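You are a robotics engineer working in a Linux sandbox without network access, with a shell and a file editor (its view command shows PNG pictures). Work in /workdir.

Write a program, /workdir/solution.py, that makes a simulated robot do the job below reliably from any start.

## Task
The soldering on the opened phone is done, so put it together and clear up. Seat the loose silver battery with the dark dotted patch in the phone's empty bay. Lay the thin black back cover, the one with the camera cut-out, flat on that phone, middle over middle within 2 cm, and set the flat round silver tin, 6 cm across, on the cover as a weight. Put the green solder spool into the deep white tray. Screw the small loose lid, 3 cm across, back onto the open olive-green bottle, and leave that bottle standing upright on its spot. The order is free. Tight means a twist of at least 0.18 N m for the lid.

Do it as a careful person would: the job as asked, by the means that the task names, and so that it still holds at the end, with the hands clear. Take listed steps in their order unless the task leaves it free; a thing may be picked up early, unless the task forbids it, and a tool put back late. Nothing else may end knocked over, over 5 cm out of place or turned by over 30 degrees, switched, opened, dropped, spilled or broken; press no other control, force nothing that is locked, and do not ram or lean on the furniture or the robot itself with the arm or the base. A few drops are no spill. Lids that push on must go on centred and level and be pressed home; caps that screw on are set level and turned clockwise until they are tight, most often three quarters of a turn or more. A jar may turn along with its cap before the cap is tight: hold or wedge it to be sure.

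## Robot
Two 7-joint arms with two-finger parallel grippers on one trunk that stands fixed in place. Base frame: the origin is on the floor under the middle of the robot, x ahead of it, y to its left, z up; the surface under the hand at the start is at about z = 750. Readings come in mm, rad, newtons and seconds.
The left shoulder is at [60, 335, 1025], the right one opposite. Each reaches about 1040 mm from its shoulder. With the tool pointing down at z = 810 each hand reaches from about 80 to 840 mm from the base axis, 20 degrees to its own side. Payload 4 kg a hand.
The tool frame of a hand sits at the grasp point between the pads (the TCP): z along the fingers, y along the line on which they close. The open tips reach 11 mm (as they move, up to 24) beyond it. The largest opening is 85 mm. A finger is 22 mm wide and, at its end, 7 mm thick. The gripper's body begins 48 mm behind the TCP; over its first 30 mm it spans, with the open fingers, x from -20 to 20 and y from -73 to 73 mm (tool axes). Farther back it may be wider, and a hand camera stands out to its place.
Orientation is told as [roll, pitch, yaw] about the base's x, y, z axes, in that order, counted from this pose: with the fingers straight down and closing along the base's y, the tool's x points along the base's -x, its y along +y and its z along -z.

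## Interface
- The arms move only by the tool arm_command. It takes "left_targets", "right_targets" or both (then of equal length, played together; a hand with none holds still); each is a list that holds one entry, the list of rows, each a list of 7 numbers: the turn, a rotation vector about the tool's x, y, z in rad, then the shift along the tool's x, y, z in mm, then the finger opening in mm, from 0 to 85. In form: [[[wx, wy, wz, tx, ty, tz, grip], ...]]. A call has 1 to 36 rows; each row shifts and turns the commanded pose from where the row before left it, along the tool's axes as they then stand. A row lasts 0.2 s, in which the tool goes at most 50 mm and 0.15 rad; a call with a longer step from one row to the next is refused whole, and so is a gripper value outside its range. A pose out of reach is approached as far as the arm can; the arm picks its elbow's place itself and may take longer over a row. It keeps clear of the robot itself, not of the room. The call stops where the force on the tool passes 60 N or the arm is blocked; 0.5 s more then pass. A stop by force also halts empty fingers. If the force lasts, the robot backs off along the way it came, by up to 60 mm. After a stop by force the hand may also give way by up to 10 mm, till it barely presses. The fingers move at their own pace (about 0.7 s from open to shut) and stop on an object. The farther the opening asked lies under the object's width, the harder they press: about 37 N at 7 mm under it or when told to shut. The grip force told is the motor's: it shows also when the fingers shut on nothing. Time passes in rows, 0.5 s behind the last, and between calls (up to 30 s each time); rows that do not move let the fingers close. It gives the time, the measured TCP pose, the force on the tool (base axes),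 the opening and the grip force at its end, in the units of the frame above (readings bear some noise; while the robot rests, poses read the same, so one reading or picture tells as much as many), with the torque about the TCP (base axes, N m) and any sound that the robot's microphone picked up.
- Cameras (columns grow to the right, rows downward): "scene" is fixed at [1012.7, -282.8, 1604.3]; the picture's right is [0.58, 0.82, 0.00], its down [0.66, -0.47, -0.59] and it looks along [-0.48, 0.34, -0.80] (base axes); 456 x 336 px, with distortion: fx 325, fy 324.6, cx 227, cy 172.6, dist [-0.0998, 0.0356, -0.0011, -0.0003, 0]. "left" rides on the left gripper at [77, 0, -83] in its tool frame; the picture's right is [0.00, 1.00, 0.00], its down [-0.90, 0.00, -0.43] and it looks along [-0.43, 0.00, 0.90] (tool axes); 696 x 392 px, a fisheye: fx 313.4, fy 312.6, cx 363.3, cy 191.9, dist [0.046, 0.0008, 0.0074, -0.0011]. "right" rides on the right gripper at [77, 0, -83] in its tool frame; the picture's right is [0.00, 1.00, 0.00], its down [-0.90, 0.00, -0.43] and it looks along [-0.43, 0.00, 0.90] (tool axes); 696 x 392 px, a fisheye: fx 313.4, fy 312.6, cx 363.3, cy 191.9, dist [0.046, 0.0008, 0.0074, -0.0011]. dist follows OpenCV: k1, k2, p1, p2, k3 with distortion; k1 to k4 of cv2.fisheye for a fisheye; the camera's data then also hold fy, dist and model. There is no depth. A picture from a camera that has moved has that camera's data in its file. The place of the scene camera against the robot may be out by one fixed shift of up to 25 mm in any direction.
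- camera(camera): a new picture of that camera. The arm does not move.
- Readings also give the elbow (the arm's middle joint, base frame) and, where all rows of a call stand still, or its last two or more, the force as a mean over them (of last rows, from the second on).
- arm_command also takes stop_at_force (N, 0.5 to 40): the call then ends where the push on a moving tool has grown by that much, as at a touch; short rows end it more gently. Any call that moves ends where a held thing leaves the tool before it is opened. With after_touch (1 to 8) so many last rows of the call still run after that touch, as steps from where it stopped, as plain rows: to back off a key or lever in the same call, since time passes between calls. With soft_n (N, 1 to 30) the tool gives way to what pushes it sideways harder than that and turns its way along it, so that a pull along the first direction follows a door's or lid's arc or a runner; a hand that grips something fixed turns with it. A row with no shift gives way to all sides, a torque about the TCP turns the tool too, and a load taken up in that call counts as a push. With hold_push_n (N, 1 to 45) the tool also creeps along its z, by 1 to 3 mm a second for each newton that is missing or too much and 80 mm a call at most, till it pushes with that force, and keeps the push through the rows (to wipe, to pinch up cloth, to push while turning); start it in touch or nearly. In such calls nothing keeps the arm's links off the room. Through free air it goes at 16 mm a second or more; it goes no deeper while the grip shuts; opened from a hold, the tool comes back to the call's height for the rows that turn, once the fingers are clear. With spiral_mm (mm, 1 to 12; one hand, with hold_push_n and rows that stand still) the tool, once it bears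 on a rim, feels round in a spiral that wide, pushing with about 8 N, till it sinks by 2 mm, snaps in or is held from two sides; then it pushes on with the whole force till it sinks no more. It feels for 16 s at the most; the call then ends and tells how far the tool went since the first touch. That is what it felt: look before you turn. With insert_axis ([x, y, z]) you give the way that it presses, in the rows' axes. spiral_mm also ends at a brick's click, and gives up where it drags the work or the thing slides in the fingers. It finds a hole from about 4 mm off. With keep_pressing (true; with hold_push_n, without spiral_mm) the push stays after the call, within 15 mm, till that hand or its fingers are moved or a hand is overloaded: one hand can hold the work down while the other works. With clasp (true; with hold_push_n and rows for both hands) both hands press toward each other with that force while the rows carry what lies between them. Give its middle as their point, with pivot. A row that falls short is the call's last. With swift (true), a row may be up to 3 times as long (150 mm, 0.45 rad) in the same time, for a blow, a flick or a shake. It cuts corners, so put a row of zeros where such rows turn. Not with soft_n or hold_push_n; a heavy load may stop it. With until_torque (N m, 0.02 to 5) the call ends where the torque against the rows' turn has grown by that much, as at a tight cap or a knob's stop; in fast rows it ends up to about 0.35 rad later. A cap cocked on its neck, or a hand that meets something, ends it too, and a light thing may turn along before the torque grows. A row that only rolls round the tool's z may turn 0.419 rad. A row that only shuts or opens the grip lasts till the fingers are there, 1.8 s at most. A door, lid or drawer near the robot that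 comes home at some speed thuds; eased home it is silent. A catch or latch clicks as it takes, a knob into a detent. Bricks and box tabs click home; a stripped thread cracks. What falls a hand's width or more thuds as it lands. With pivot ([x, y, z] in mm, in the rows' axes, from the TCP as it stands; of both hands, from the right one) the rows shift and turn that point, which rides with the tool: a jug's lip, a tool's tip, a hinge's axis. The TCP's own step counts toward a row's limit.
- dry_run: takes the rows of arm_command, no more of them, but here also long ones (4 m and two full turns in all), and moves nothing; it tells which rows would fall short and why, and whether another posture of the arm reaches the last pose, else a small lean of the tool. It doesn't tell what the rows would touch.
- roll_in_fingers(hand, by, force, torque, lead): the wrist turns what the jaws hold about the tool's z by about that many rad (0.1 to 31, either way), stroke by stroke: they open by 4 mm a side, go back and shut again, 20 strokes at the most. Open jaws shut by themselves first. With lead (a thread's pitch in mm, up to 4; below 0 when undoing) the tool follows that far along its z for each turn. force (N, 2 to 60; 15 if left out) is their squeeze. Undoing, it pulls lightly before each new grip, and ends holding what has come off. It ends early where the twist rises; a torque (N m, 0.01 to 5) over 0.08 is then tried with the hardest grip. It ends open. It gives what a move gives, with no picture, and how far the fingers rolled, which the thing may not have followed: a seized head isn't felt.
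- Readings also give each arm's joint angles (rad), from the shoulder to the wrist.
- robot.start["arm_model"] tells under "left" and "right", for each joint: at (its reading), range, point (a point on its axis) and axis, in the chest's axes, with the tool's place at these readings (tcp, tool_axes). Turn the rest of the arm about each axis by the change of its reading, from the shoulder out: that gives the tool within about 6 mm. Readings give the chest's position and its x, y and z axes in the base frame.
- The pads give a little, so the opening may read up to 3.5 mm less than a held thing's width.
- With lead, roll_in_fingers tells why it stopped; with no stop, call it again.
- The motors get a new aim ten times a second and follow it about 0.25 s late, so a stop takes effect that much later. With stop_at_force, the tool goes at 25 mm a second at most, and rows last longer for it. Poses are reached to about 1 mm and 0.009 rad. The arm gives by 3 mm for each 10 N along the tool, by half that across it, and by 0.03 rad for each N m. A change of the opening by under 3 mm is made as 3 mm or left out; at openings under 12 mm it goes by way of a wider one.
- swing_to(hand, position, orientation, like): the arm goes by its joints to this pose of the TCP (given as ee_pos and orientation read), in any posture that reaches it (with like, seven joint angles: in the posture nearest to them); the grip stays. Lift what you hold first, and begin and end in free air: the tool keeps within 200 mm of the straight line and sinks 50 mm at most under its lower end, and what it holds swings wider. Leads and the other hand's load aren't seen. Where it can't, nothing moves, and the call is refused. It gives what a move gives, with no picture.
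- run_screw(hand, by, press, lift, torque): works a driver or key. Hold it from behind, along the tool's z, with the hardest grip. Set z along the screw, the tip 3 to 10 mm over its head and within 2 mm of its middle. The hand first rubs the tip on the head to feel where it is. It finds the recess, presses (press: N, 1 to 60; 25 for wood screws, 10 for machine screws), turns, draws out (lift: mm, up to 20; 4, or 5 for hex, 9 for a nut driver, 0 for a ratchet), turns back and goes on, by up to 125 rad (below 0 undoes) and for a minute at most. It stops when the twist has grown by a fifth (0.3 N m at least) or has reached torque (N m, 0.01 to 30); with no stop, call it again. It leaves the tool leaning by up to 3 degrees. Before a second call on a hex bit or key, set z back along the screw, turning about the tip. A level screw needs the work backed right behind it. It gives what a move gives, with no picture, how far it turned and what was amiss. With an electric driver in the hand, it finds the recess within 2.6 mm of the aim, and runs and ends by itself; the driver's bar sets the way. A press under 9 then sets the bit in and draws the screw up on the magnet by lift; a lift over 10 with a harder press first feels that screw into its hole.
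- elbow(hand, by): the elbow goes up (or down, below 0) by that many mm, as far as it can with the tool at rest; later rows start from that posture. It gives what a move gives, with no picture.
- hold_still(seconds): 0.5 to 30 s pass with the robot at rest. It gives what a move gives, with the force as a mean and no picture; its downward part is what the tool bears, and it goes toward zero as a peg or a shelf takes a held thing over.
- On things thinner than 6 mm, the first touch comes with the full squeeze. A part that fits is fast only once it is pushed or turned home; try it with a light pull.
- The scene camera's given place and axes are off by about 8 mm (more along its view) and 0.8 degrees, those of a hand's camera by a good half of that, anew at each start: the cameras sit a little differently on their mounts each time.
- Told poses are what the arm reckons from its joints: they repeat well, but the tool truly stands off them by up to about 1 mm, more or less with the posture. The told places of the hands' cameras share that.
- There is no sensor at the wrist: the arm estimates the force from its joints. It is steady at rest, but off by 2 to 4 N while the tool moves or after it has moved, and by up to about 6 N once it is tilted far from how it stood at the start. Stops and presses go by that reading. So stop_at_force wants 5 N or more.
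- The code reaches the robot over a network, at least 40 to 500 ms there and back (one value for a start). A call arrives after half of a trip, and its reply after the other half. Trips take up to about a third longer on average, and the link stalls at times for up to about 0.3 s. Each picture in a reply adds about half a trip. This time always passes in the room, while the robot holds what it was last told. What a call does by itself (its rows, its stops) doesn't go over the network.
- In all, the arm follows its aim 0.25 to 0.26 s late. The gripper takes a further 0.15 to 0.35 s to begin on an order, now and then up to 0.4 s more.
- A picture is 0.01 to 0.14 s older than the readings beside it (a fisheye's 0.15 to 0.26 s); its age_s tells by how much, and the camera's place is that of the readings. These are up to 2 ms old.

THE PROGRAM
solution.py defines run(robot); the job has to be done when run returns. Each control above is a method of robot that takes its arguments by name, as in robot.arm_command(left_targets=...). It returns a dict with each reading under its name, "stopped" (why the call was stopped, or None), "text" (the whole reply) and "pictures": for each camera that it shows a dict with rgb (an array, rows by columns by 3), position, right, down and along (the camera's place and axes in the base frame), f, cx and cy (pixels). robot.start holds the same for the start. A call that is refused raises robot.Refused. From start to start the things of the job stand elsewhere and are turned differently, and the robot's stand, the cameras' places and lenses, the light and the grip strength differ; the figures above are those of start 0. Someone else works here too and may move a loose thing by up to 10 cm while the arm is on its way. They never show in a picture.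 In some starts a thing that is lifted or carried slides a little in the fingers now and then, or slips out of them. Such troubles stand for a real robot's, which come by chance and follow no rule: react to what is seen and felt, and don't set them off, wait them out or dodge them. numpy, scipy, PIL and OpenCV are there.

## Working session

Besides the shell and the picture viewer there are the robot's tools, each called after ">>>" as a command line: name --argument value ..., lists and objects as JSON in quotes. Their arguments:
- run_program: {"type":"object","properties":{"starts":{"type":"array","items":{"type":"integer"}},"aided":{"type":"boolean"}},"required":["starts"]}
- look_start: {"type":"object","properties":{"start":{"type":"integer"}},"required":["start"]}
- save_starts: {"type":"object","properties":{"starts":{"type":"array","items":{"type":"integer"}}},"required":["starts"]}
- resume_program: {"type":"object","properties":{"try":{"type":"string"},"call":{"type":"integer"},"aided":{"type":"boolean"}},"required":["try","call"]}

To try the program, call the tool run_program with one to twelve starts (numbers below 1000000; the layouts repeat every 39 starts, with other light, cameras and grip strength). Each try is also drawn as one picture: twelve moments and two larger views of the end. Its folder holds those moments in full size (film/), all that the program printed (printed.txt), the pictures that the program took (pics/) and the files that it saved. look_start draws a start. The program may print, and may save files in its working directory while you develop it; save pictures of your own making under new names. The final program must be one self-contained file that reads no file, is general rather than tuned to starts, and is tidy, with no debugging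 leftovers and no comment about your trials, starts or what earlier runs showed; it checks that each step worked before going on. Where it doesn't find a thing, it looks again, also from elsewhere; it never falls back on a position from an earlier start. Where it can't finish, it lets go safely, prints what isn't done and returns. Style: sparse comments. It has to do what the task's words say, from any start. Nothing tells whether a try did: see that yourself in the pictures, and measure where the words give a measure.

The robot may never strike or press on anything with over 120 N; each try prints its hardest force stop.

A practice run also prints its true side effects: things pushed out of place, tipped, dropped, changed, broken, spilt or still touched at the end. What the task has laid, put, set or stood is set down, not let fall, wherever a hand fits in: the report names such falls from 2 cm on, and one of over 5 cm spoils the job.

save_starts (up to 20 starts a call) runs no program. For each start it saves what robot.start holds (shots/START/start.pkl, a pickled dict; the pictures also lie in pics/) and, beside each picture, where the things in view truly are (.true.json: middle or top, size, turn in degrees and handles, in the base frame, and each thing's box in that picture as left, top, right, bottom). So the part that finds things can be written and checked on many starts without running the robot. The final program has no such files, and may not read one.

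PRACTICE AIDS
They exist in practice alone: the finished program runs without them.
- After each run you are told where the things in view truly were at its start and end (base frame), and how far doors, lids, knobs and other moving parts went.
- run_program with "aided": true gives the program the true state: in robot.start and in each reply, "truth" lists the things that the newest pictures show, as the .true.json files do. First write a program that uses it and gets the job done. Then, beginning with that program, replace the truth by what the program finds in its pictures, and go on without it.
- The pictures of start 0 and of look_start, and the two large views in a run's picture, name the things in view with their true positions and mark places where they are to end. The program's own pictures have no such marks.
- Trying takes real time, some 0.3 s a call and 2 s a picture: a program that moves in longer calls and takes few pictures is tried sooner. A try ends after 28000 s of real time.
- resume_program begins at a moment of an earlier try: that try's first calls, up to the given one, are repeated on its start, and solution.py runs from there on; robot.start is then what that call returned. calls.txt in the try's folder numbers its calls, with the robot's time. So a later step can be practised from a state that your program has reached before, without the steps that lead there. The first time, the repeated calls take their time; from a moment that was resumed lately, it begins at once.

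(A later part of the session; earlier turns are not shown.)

View /workdir/v/a.png

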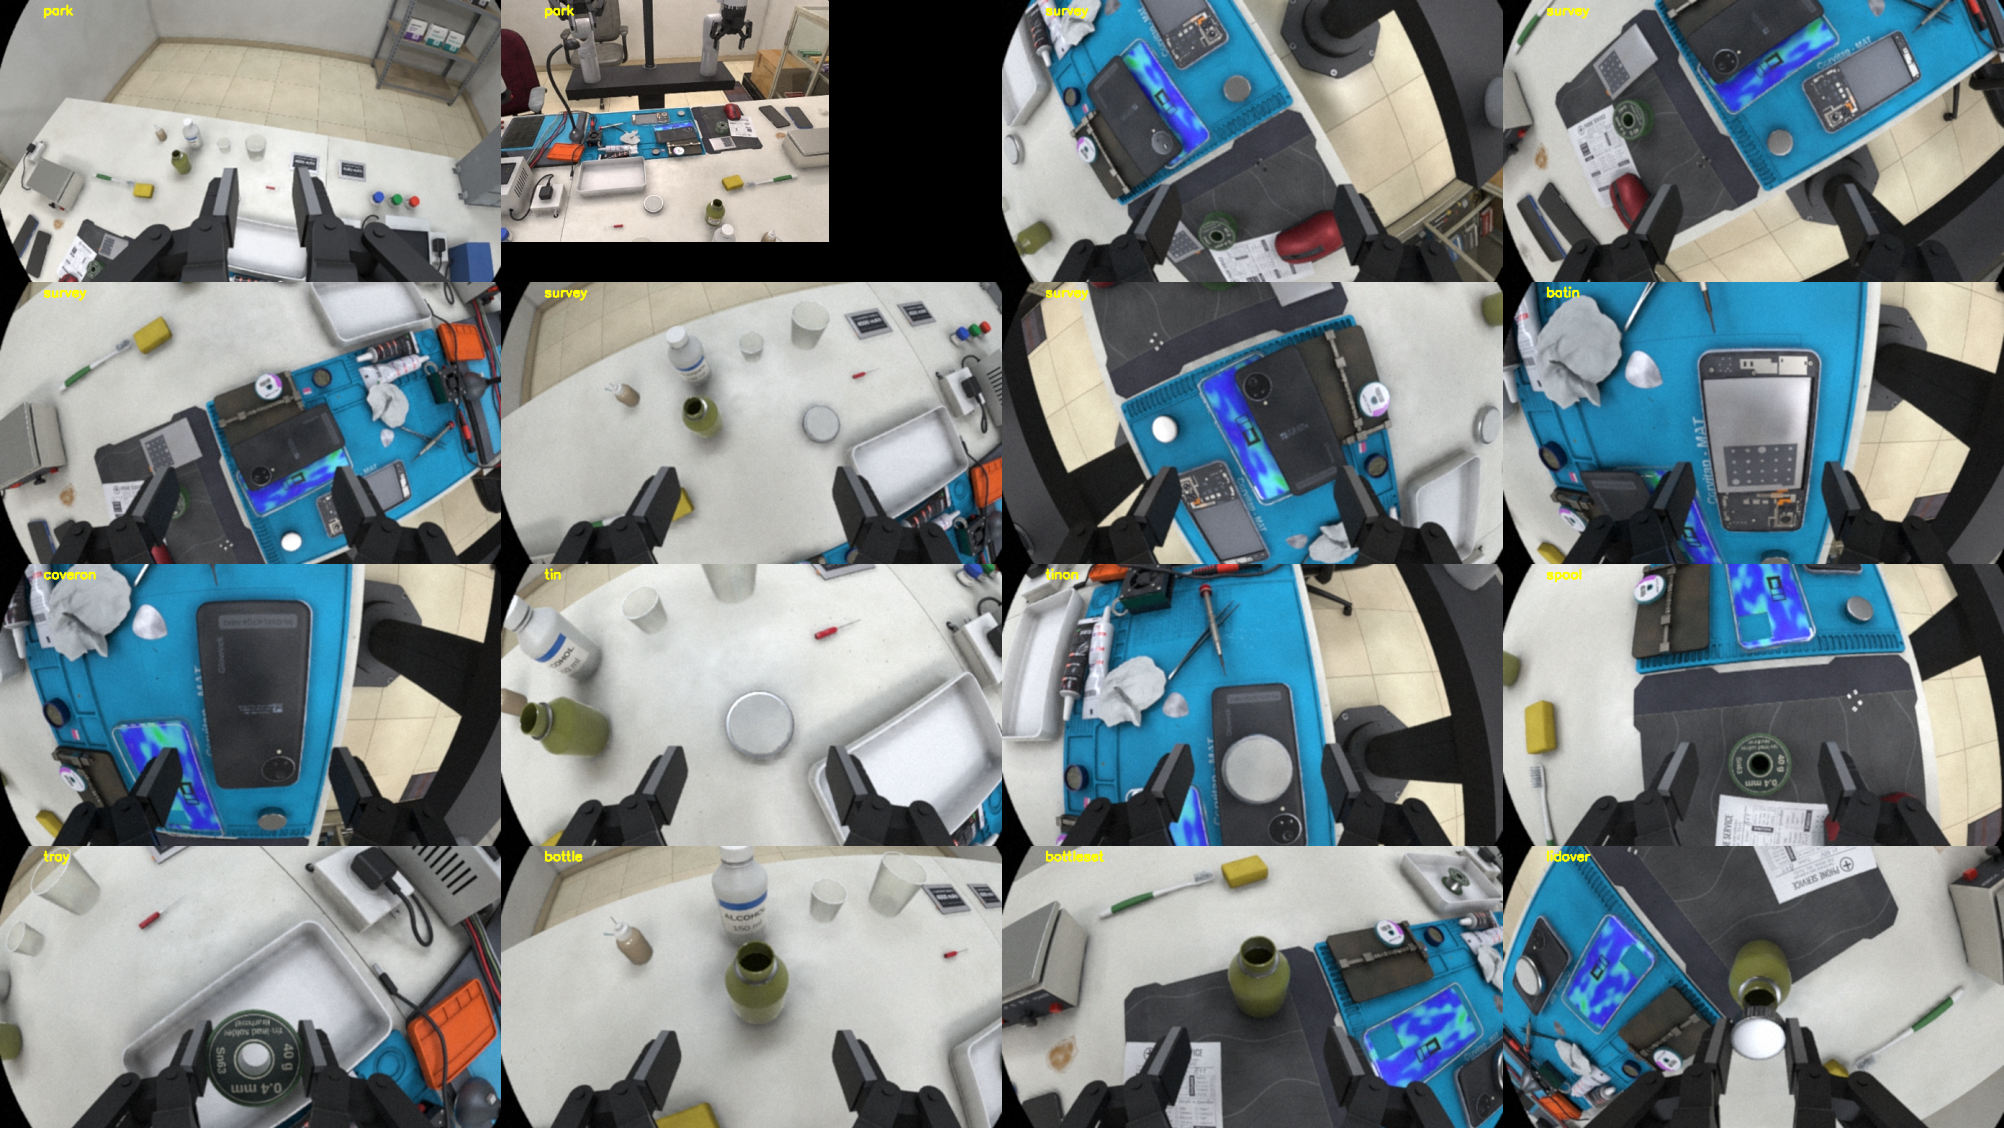

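```bash
cd /workdir && ls && cat xcore.py && cat e5.py && cat lib.py && cat cal1.py
```

```text
cal1.py
e1.py
e2.py
e3.py
e4.py
e5.py
lib.py
pics
q0.npy
runs
shots
solution.py
start0
tab.py
tab.txt
v
xcore.py
import time, pickle
import numpy as np, cv2
from scipy.spatial.transform import Rotation as Rot
R0=np.diag([-1.,1.,-1.]); D=np.radians
SH={'left':np.array([60,335.]),'right':np.array([60,-335.])}
def ori(r,h): return Rot.from_euler('xyz',r[h+'_orientation']).as_matrix()@R0
def tool(yaw=0.,lean=(0,0)):
    return (Rot.from_rotvec([lean[1],-lean[0],0])*Rot.from_rotvec([0,0,yaw])).as_matrix()@R0
def split(R):
    z=R[:,2]; n=np.hypot(z[0],z[1]); lean=z[:2]/max(n,1e-9)*np.arctan2(n,-z[2])
    M=Rot.from_rotvec([-lean[1],lean[0],0]).as_matrix()@R@R0
    return np.arctan2(M[1,0],M[0,0]),lean
def wrap(a): return (a+np.pi)%(2*np.pi)-np.pi
class X:
    def __init__(s,robot):
        s.rb=robot; s.r=robot.start; s.grip={h:min(85,robot.start[h+'_finger_gap']) for h in SH}; s.log=[]
        s.aim={h:(s.pos(h),s.R(h)) for h in SH}
    def pos(s,h='left'): return np.array(s.r[h+'_ee_pos'],float)
    def R(s,h='left'): return ori(s.r,h)
    def sync(s,h='left'): s.aim[h]=(s.pos(h),s.R(h))
    def show(s,tag,h='left'):
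        r=s.r; print(tag,'t',r['t'],r[h+'_ee_pos'],r[h+'_orientation'],'F',r[h+'_wrist_force'],'T',r[h+'_torque'],'g',r[h+'_finger_gap'],r[h+'_gripper_force'],'q7',r[h+'_joint angles'][6],(r['stopped'] or '')[8:75],s.extra())
    def extra(s):
        return [l for l in s.r['text'].split('\n') if not l.startswith(('hardest','stops so','left_','right_','chest','t:','left joints','right joints','stopped'))]
    def az(s,p,h): return np.arctan2(*(np.array(p[:2])-SH[h])[::-1])
    def cmd(s,rows,h='left',**k):
        s.r=s.rb.arm_command(**{h+'_targets':[[[float(v) for v in r] for r in rows]]},**k); s.log.append(('cmd',None,s.r)); return s.r
    def go(s,p,yaw=None,lean=None,h='left',g=None,step=45,rest=0,near=False,turn=.14,**k):
        if g is not None: s.grip[h]=g
        p0,Rc=s.aim[h]; y0,l0=split(Rc); p=np.array(p,float)
        lean=l0 if lean is None else np.array(lean,float)
        if yaw is None: y1=y0
        elif near: y1=y0+wrap(yaw-y0)
        else:
            s0=np.pi+s.r[h+'_joint angles'][6]*(1 if h=='right' else -1); y0=s.az(p0,h)+s0+wrap(y0-s.az(p0,h)-s0)
            y1=s.az(p,h)+(yaw-s.az(p,h))%(2*np.pi)
        n=int(max(1,np.ceil(np.linalg.norm(p-p0)/step),np.ceil((abs(y1-y0)+np.linalg.norm(lean-l0))/turn)))
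        rows=[]
        for i in range(1,n+1):
            Rn=tool(y0+(y1-y0)*i/n,l0+(lean-l0)*i/n)
            rows.append([*Rot.from_matrix(Rc.T@Rn).as_rotvec(),*(Rc.T@(p-p0)/n),s.grip[h]]); Rc=Rn
        rows+=[[0]*6+[s.grip[h]]]*rest
        for i in range(0,len(rows),36):
            s.cmd(rows[i:i+36],h,**k)
            if s.r['stopped']: break
        s.aim[h]=(p,Rc)
        if s.r['stopped'] or np.linalg.norm(s.pos(h)-p)>3 or 'hold_push_n' in k:
            d=(p-p0)/max(1e-6,np.linalg.norm(p-p0)); q=p0+d*((s.pos(h)-p0)@d)
            if np.linalg.norm(q-s.pos(h))<2.5 and np.linalg.norm(Rot.from_matrix(Rc.T@s.R(h)).as_rotvec())<.02: s.aim[h]=(q,Rc)
            else: s.sync(h)
        s.show('go %s e %s'%(np.round(p,1),np.round(s.pos(h)-p,1)),h); return s.r
    def setgrip(s,g,h='left'):
        s.grip[h]=g; s.cmd([[0,0,0,0,0,0,g]],h); s.show('grip %s'%g,h)
    def pic(s,c='left',tag=''):
        r=s.rb.camera(camera=c); s.log.append((tag,c,{**s.r,**r})); s.truth=r.get('truth',[]); return r['pictures'][c]
    def save(s): pickle.dump(s.log,open('log.pkl','wb'))
    def still(s,t=0.5,tag='still',h='left'):
        s.r=s.rb.hold_still(seconds=t); s.show(tag,h)
    def tr(s,*names):
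        for t in s.truth:
            if t['name'] in names: print('   ',{k:v for k,v in t.items() if k in('name','centre','top','yaw','tilt','foot_top_z','now')})
    def park(s):
        p=s.pos('right'); s.go([p[0]-40,p[1]+50,1170],h='right',g=30)
        s.go([730,-190,1240],D(192),U(D(12))*D(62),h='right'); print(s.r['right_joint angles'],s.r['right_elbow'])
def U(a): return np.array([np.cos(a),np.sin(a)])
def tip(g): return np.interp(g,[0,15,32,50,65,75,85],[24.1,24.3,23.5,20.8,17.7,14.5,11])
def run(robot):
    x=X(robot); x.park(); x.pic('right','park'); x.pic('scene','park')
    for p,yaw,lean in [([470,170,930],60,U(D(-120))*D(15)),([470,120,930],150,U(D(-30))*D(15)),([600,100,980],160,U(D(-20))*D(30)),([840,60,980],160,U(D(-20))*D(40)),([560,60,900],250,U(D(70))*D(15))]:
        x.go(p,D(yaw),lean,rest=2); x.pic('left','survey')
    B=[660,226]; H=[474,-55]; C=[600,53]; PH=[474,-37]; T=np.array([893,-59]); S=np.array([582,247]); TR=np.array([779,-183]); F=np.array([959,107]); L=[460,100]
    x.go([*B,810],D(94),(0,0),g=73,rest=2); x.pic('left','bat')
    x.go([*B,780]); x.go([*B,760],step=3,stop_at_force=6)
    x.go([*B,x.pos()[2]+4.3]); x.setgrip(56)
    x.go([*B,810],step=10); x.go([*H,810],D(90)); x.go([*H,785],rest=2); x.pic('left','batover'); x.tr('phone battery')
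    x.go([*H,770],step=1,stop_at_force=6); x.setgrip(72)
    x.go([*H,810],rest=2); x.pic('left','batin'); x.tr('phone battery')
    x.go([*C,820],D(95),g=82,rest=2); x.pic('left','cover')
    x.go([*C,790]); x.go([*C,765],step=2,stop_at_force=6)
    x.go([*C,x.pos()[2]+3.5]); x.setgrip(70)
    x.go([*C,815],step=10,rest=2); x.pic('left','coverheld'); x.tr('back cover','phone case','board holder')
    x.go([*PH,810],D(90)); x.go([*PH,790],rest=2); x.pic('left','coverover'); x.tr('back cover')
    x.go([*PH,765],step=2,stop_at_force=6); x.setgrip(82)
    x.go([*PH,830],rest=2); x.pic('left','coveron'); x.tr('back cover','opened phone')
    a=x.az(T,'left'); t=D(40); ax=np.r_[U(a)*np.sin(t),-np.cos(t)]
    z=751+tip(60)*np.cos(t)+11*np.sin(t)
    x.go([*(T-U(a)*200),900],a+np.pi,U(a)*t,g=78)
    x.go(np.r_[T,z+20]-ax*60,rest=2); x.pic('left','tin')
    x.go([*T,z+20]); x.go([*T,z-15],step=3,stop_at_force=6); x.go([*T,z]); x.setgrip(45)
    x.go([*(T-U(a)*20),z+70],rest=2); x.pic('left','tinheld'); x.tr('alcohol pad tin')
    a=D(-95); x.go([*PH,z+70],a+np.pi,U(a)*t); x.go([*PH,z+25],rest=2); x.pic('left','tinover'); x.tr('alcohol pad tin')
    x.go([*PH,z],step=2,stop_at_force=6); x.setgrip(72); x.go([*PH,z+80],rest=2); x.pic('left','tinon'); x.tr('alcohol pad tin','back cover')
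    t=D(36); z=755+tip(50)*np.cos(t)+11*np.sin(t)
    x.go([*S,z+70],a+np.pi,U(a)*t,g=68,rest=2); x.pic('left','spool')
    x.go([*S,z],step=15); x.setgrip(35); x.go([*S,z+70],rest=2); x.pic('left','spoolheld'); x.tr('solder spool')
    a=x.az(TR,'left'); x.go([*TR,z+70],a+np.pi,U(a)*t,rest=2); x.pic('left','tray')
    x.go([*TR,z+30]); x.go([*TR,z-15],step=3,stop_at_force=6); x.setgrip(58); x.go([*TR,z+80],step=20,rest=2); x.pic('left','spoolin'); x.tr('solder spool','white tray')
    a=x.az(F,'left'); t=D(50); ax=np.r_[U(a)*np.sin(t),-np.cos(t)]; z=792
    x.go([*(F-U(a)*200),930],a+np.pi,U(a)*t,g=85)
    x.go(np.r_[F,z]-ax*90,rest=2); x.pic('left','bottle')
    x.go([*F,z],step=15); x.setgrip(30); x.go([*F,z+40],step=10,rest=2); x.pic('left','bottleheld'); x.tr('flux bottle')
    x.go([*B,z+40],step=25); x.go([*B,z+10]); x.go([*B,z-10],step=2,stop_at_force=6); x.setgrip(75)
    x.go(np.r_[B,z]-ax*100,rest=2); x.pic('left','bottleset'); x.tr('flux bottle')
    x.go([*(np.array(B)-U(a)*100),920])
    x.go([*L,820],D(170),(0,0),g=44,rest=2); x.pic('left','lid')
    x.go([*L,785]); x.go([*L,765],step=3,stop_at_force=6); x.go([*L,x.pos()[2]+4]); x.setgrip(0)
    x.go([*L,890],rest=2); x.pic('left','lidheld'); x.tr('lid')
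    x.go([*B,890],D(325),rest=2); x.pic('left','lidover'); x.tr('lid','flux bottle')
    x.save()
import pickle,json,cv2,numpy as np
def load(s): return pickle.load(open(f'/workdir/shots/{s}/start.pkl','rb'))
def truth(s):
    t={}
    for c in ['scene','left','right']:
        for th in json.load(open(f'/workdir/shots/{s}/pics/000_{c}.true.json'))['things']:
            t.setdefault(th['name'],th)
    return t
def project(p,P):
    P=np.asarray(P,float); d=P-np.asarray(p['position'])
    x=d@np.asarray(p['right']); y=d@np.asarray(p['down']); z=d@np.asarray(p['along'])
    k=p['dist']
    if p['model']=='fisheye':
        r=np.hypot(x,y)+1e-9; th=np.arctan2(r,z); t2=th*th
        td=th*(1+t2*(k[0]+t2*(k[1]+t2*(k[2]+t2*k[3]))))
        u=x/r*td; v=y/r*td
    else:
        x=x/z;y=y/z;r2=x*x+y*y; g=1+r2*(k[0]+r2*(k[1]+r2*k[4]))
        u=x*g+2*k[2]*x*y+k[3]*(r2+2*x*x); v=y*g+k[2]*(r2+2*y*y)+2*k[3]*x*y
    return np.stack([p['f']*u+p['cx'],p['fy']*v+p['cy']],-1)
def ortho(p,x0,x1,y0,y1,z,res=1.0):
    xs=np.arange(x0,x1,res); ys=np.arange(y0,y1,res)
    X,Y=np.meshgrid(xs,ys,indexing='ij')
    uv=project(p,np.stack([X,Y,np.full_like(X,z)],-1)).astype(np.float32)
    return cv2.remap(p['rgb'],uv[...,0],uv[...,1],cv2.INTER_CUBIC)
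def loadpic(png):
    p=json.load(open(png[:-4]+'.json')); p['rgb']=cv2.imread(png)[:,:,::-1].copy(); return p
def sheet(ims,n,path):
    h=max(i.shape[0] for i in ims); w=max(i.shape[1] for i in ims)
    out=np.zeros((h*((len(ims)+n-1)//n),w*n,3),np.uint8)
    for k,i in enumerate(ims):
        if i.ndim==2: i=np.dstack([i]*3)
        out[k//n*h:k//n*h+i.shape[0],k%n*w:k%n*w+i.shape[1]]=i
    cv2.imwrite(path,out[:,:,::-1])
from lib import *
import glob,itertools,sys
from scipy.spatial.transform import Rotation as Rot
from scipy.optimize import least_squares
def rays(p,uv):
    x=(uv[:,0]-p['cx'])/p['f']; y=(uv[:,1]-p['cy'])/p['fy']; td=np.hypot(x,y)+1e-9; th=td.copy(); k=p['dist']
    for _ in range(8):
        t2=th*th; th=td/(1+t2*(k[0]+t2*(k[1]+t2*(k[2]+t2*k[3]))))
    return np.stack([np.sin(th)*x/td,np.sin(th)*y/td,np.cos(th)],1)
def axes(p): return np.array([p['right'],p['down'],p['along']],float).T
def fix(p,q):
    A=axes(p); B=A@Rot.from_rotvec(q[:3]).as_matrix(); o=dict(p)
    o['position']=np.array(p['position'])+A@q[3:6]; o['right'],o['down'],o['along']=B.T; return o
if __name__=='__main__':
  fs=sorted(glob.glob('runs/003_start0/pics/0*_left.png'))[:11]
  P=[loadpic(f) for f in fs]
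  sift=cv2.SIFT_create(1500,contrastThreshold=0.02)
  F=[]
  res=0.6
  for p in P:
    x0,x1,y0,y1=300,680,-250,420
    im=ortho(p,x0,x1,y0,y1,756,res); g=cv2.cvtColor(im,cv2.COLOR_RGB2GRAY)
    m=np.zeros((392,696),np.uint8); m[6:235,60:640]=255; m[235:365,275:450]=255
    mask=ortho({**p,'rgb':m},x0,x1,y0,y1,756,res)
    kp,de=sift.detectAndCompute(g,(mask>250).astype(np.uint8))
    pt=np.array([k.pt for k in kp])-0.25; W=np.c_[x0+pt[:,1]*res,y0+pt[:,0]*res,np.full(len(pt),756)]
    F.append((W,de,rays(p,project(p,W))))
  M=[]
  for i,j in itertools.combinations(range(len(P)),2):
    mm=cv2.BFMatcher().knnMatch(F[i][1],F[j][1],k=2)
    ok=[(a.queryIdx,a.trainIdx) for a,b in mm if a.distance<0.75*b.distance and np.linalg.norm(F[i][0][a.queryIdx]-F[j][0][a.trainIdx])<30]
    if len(ok)>10: ok=np.array(ok); M.append((i,j,F[i][2][ok[:,0]],F[j][2][ok[:,1]]))
  print([(i,j,len(a)) for i,j,a,b in M])
  def resid(q,full=False):
    Q=[fix(p,np.r_[q[:3]/1000,q[3:6]]) for p in P]; out=[]; pts=[]
    if len(q)>6: Q=[fix(p,np.r_[e[:3]/1000,e[3:]]) for p,e in zip(Q,q[6:].reshape(-1,6))]
    for i,j,a,b in M:
        a=a@axes(Q[i]).T; b=b@axes(Q[j]).T; t=Q[j]['position']-Q[i]['position']
        n=np.cross(a,b); e=n@t/np.sqrt((np.cross(t,a)**2).sum(1)+(np.cross(t,b)**2).sum(1))*313
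        out.append(e)
        s=(np.cross(t,b)*n).sum(1)/(n*n).sum(1); pts.append(Q[i]['position']+a*s[:,None])
    if full: return out,pts
    return np.r_[np.concatenate(out)/0.3,q[:3]/8,q[3:6]/4,(q[6:].reshape(-1,6)/[1,1,1,.3,.3,.3]).ravel()*3]
  r=least_squares(resid,np.zeros(6),loss='soft_l1'); r=least_squares(resid,r.x,loss='cauchy')
  print(r.x); o,pts=resid(r.x,True); print([round(float(np.median(abs(e))),2) for e in o])
  z=np.concatenate(pts)[:,2]; h=np.histogram(z,np.arange(745,785,1)); print(list(zip(h[1],h[0])))
  print(axes(P[0])@r.x[3:6])
  r2=least_squares(resid,np.r_[r.x,np.zeros(6*len(P))],loss='cauchy'); np.set_printoptions(precision=2,suppress=True)
  print(r2.x[:6]); print(r2.x[6:].reshape(-1,6)); o,pts=resid(r2.x,True); print([round(float(np.median(abs(e))),2) for e in o])
  np.save('q0.npy',r.x)
```

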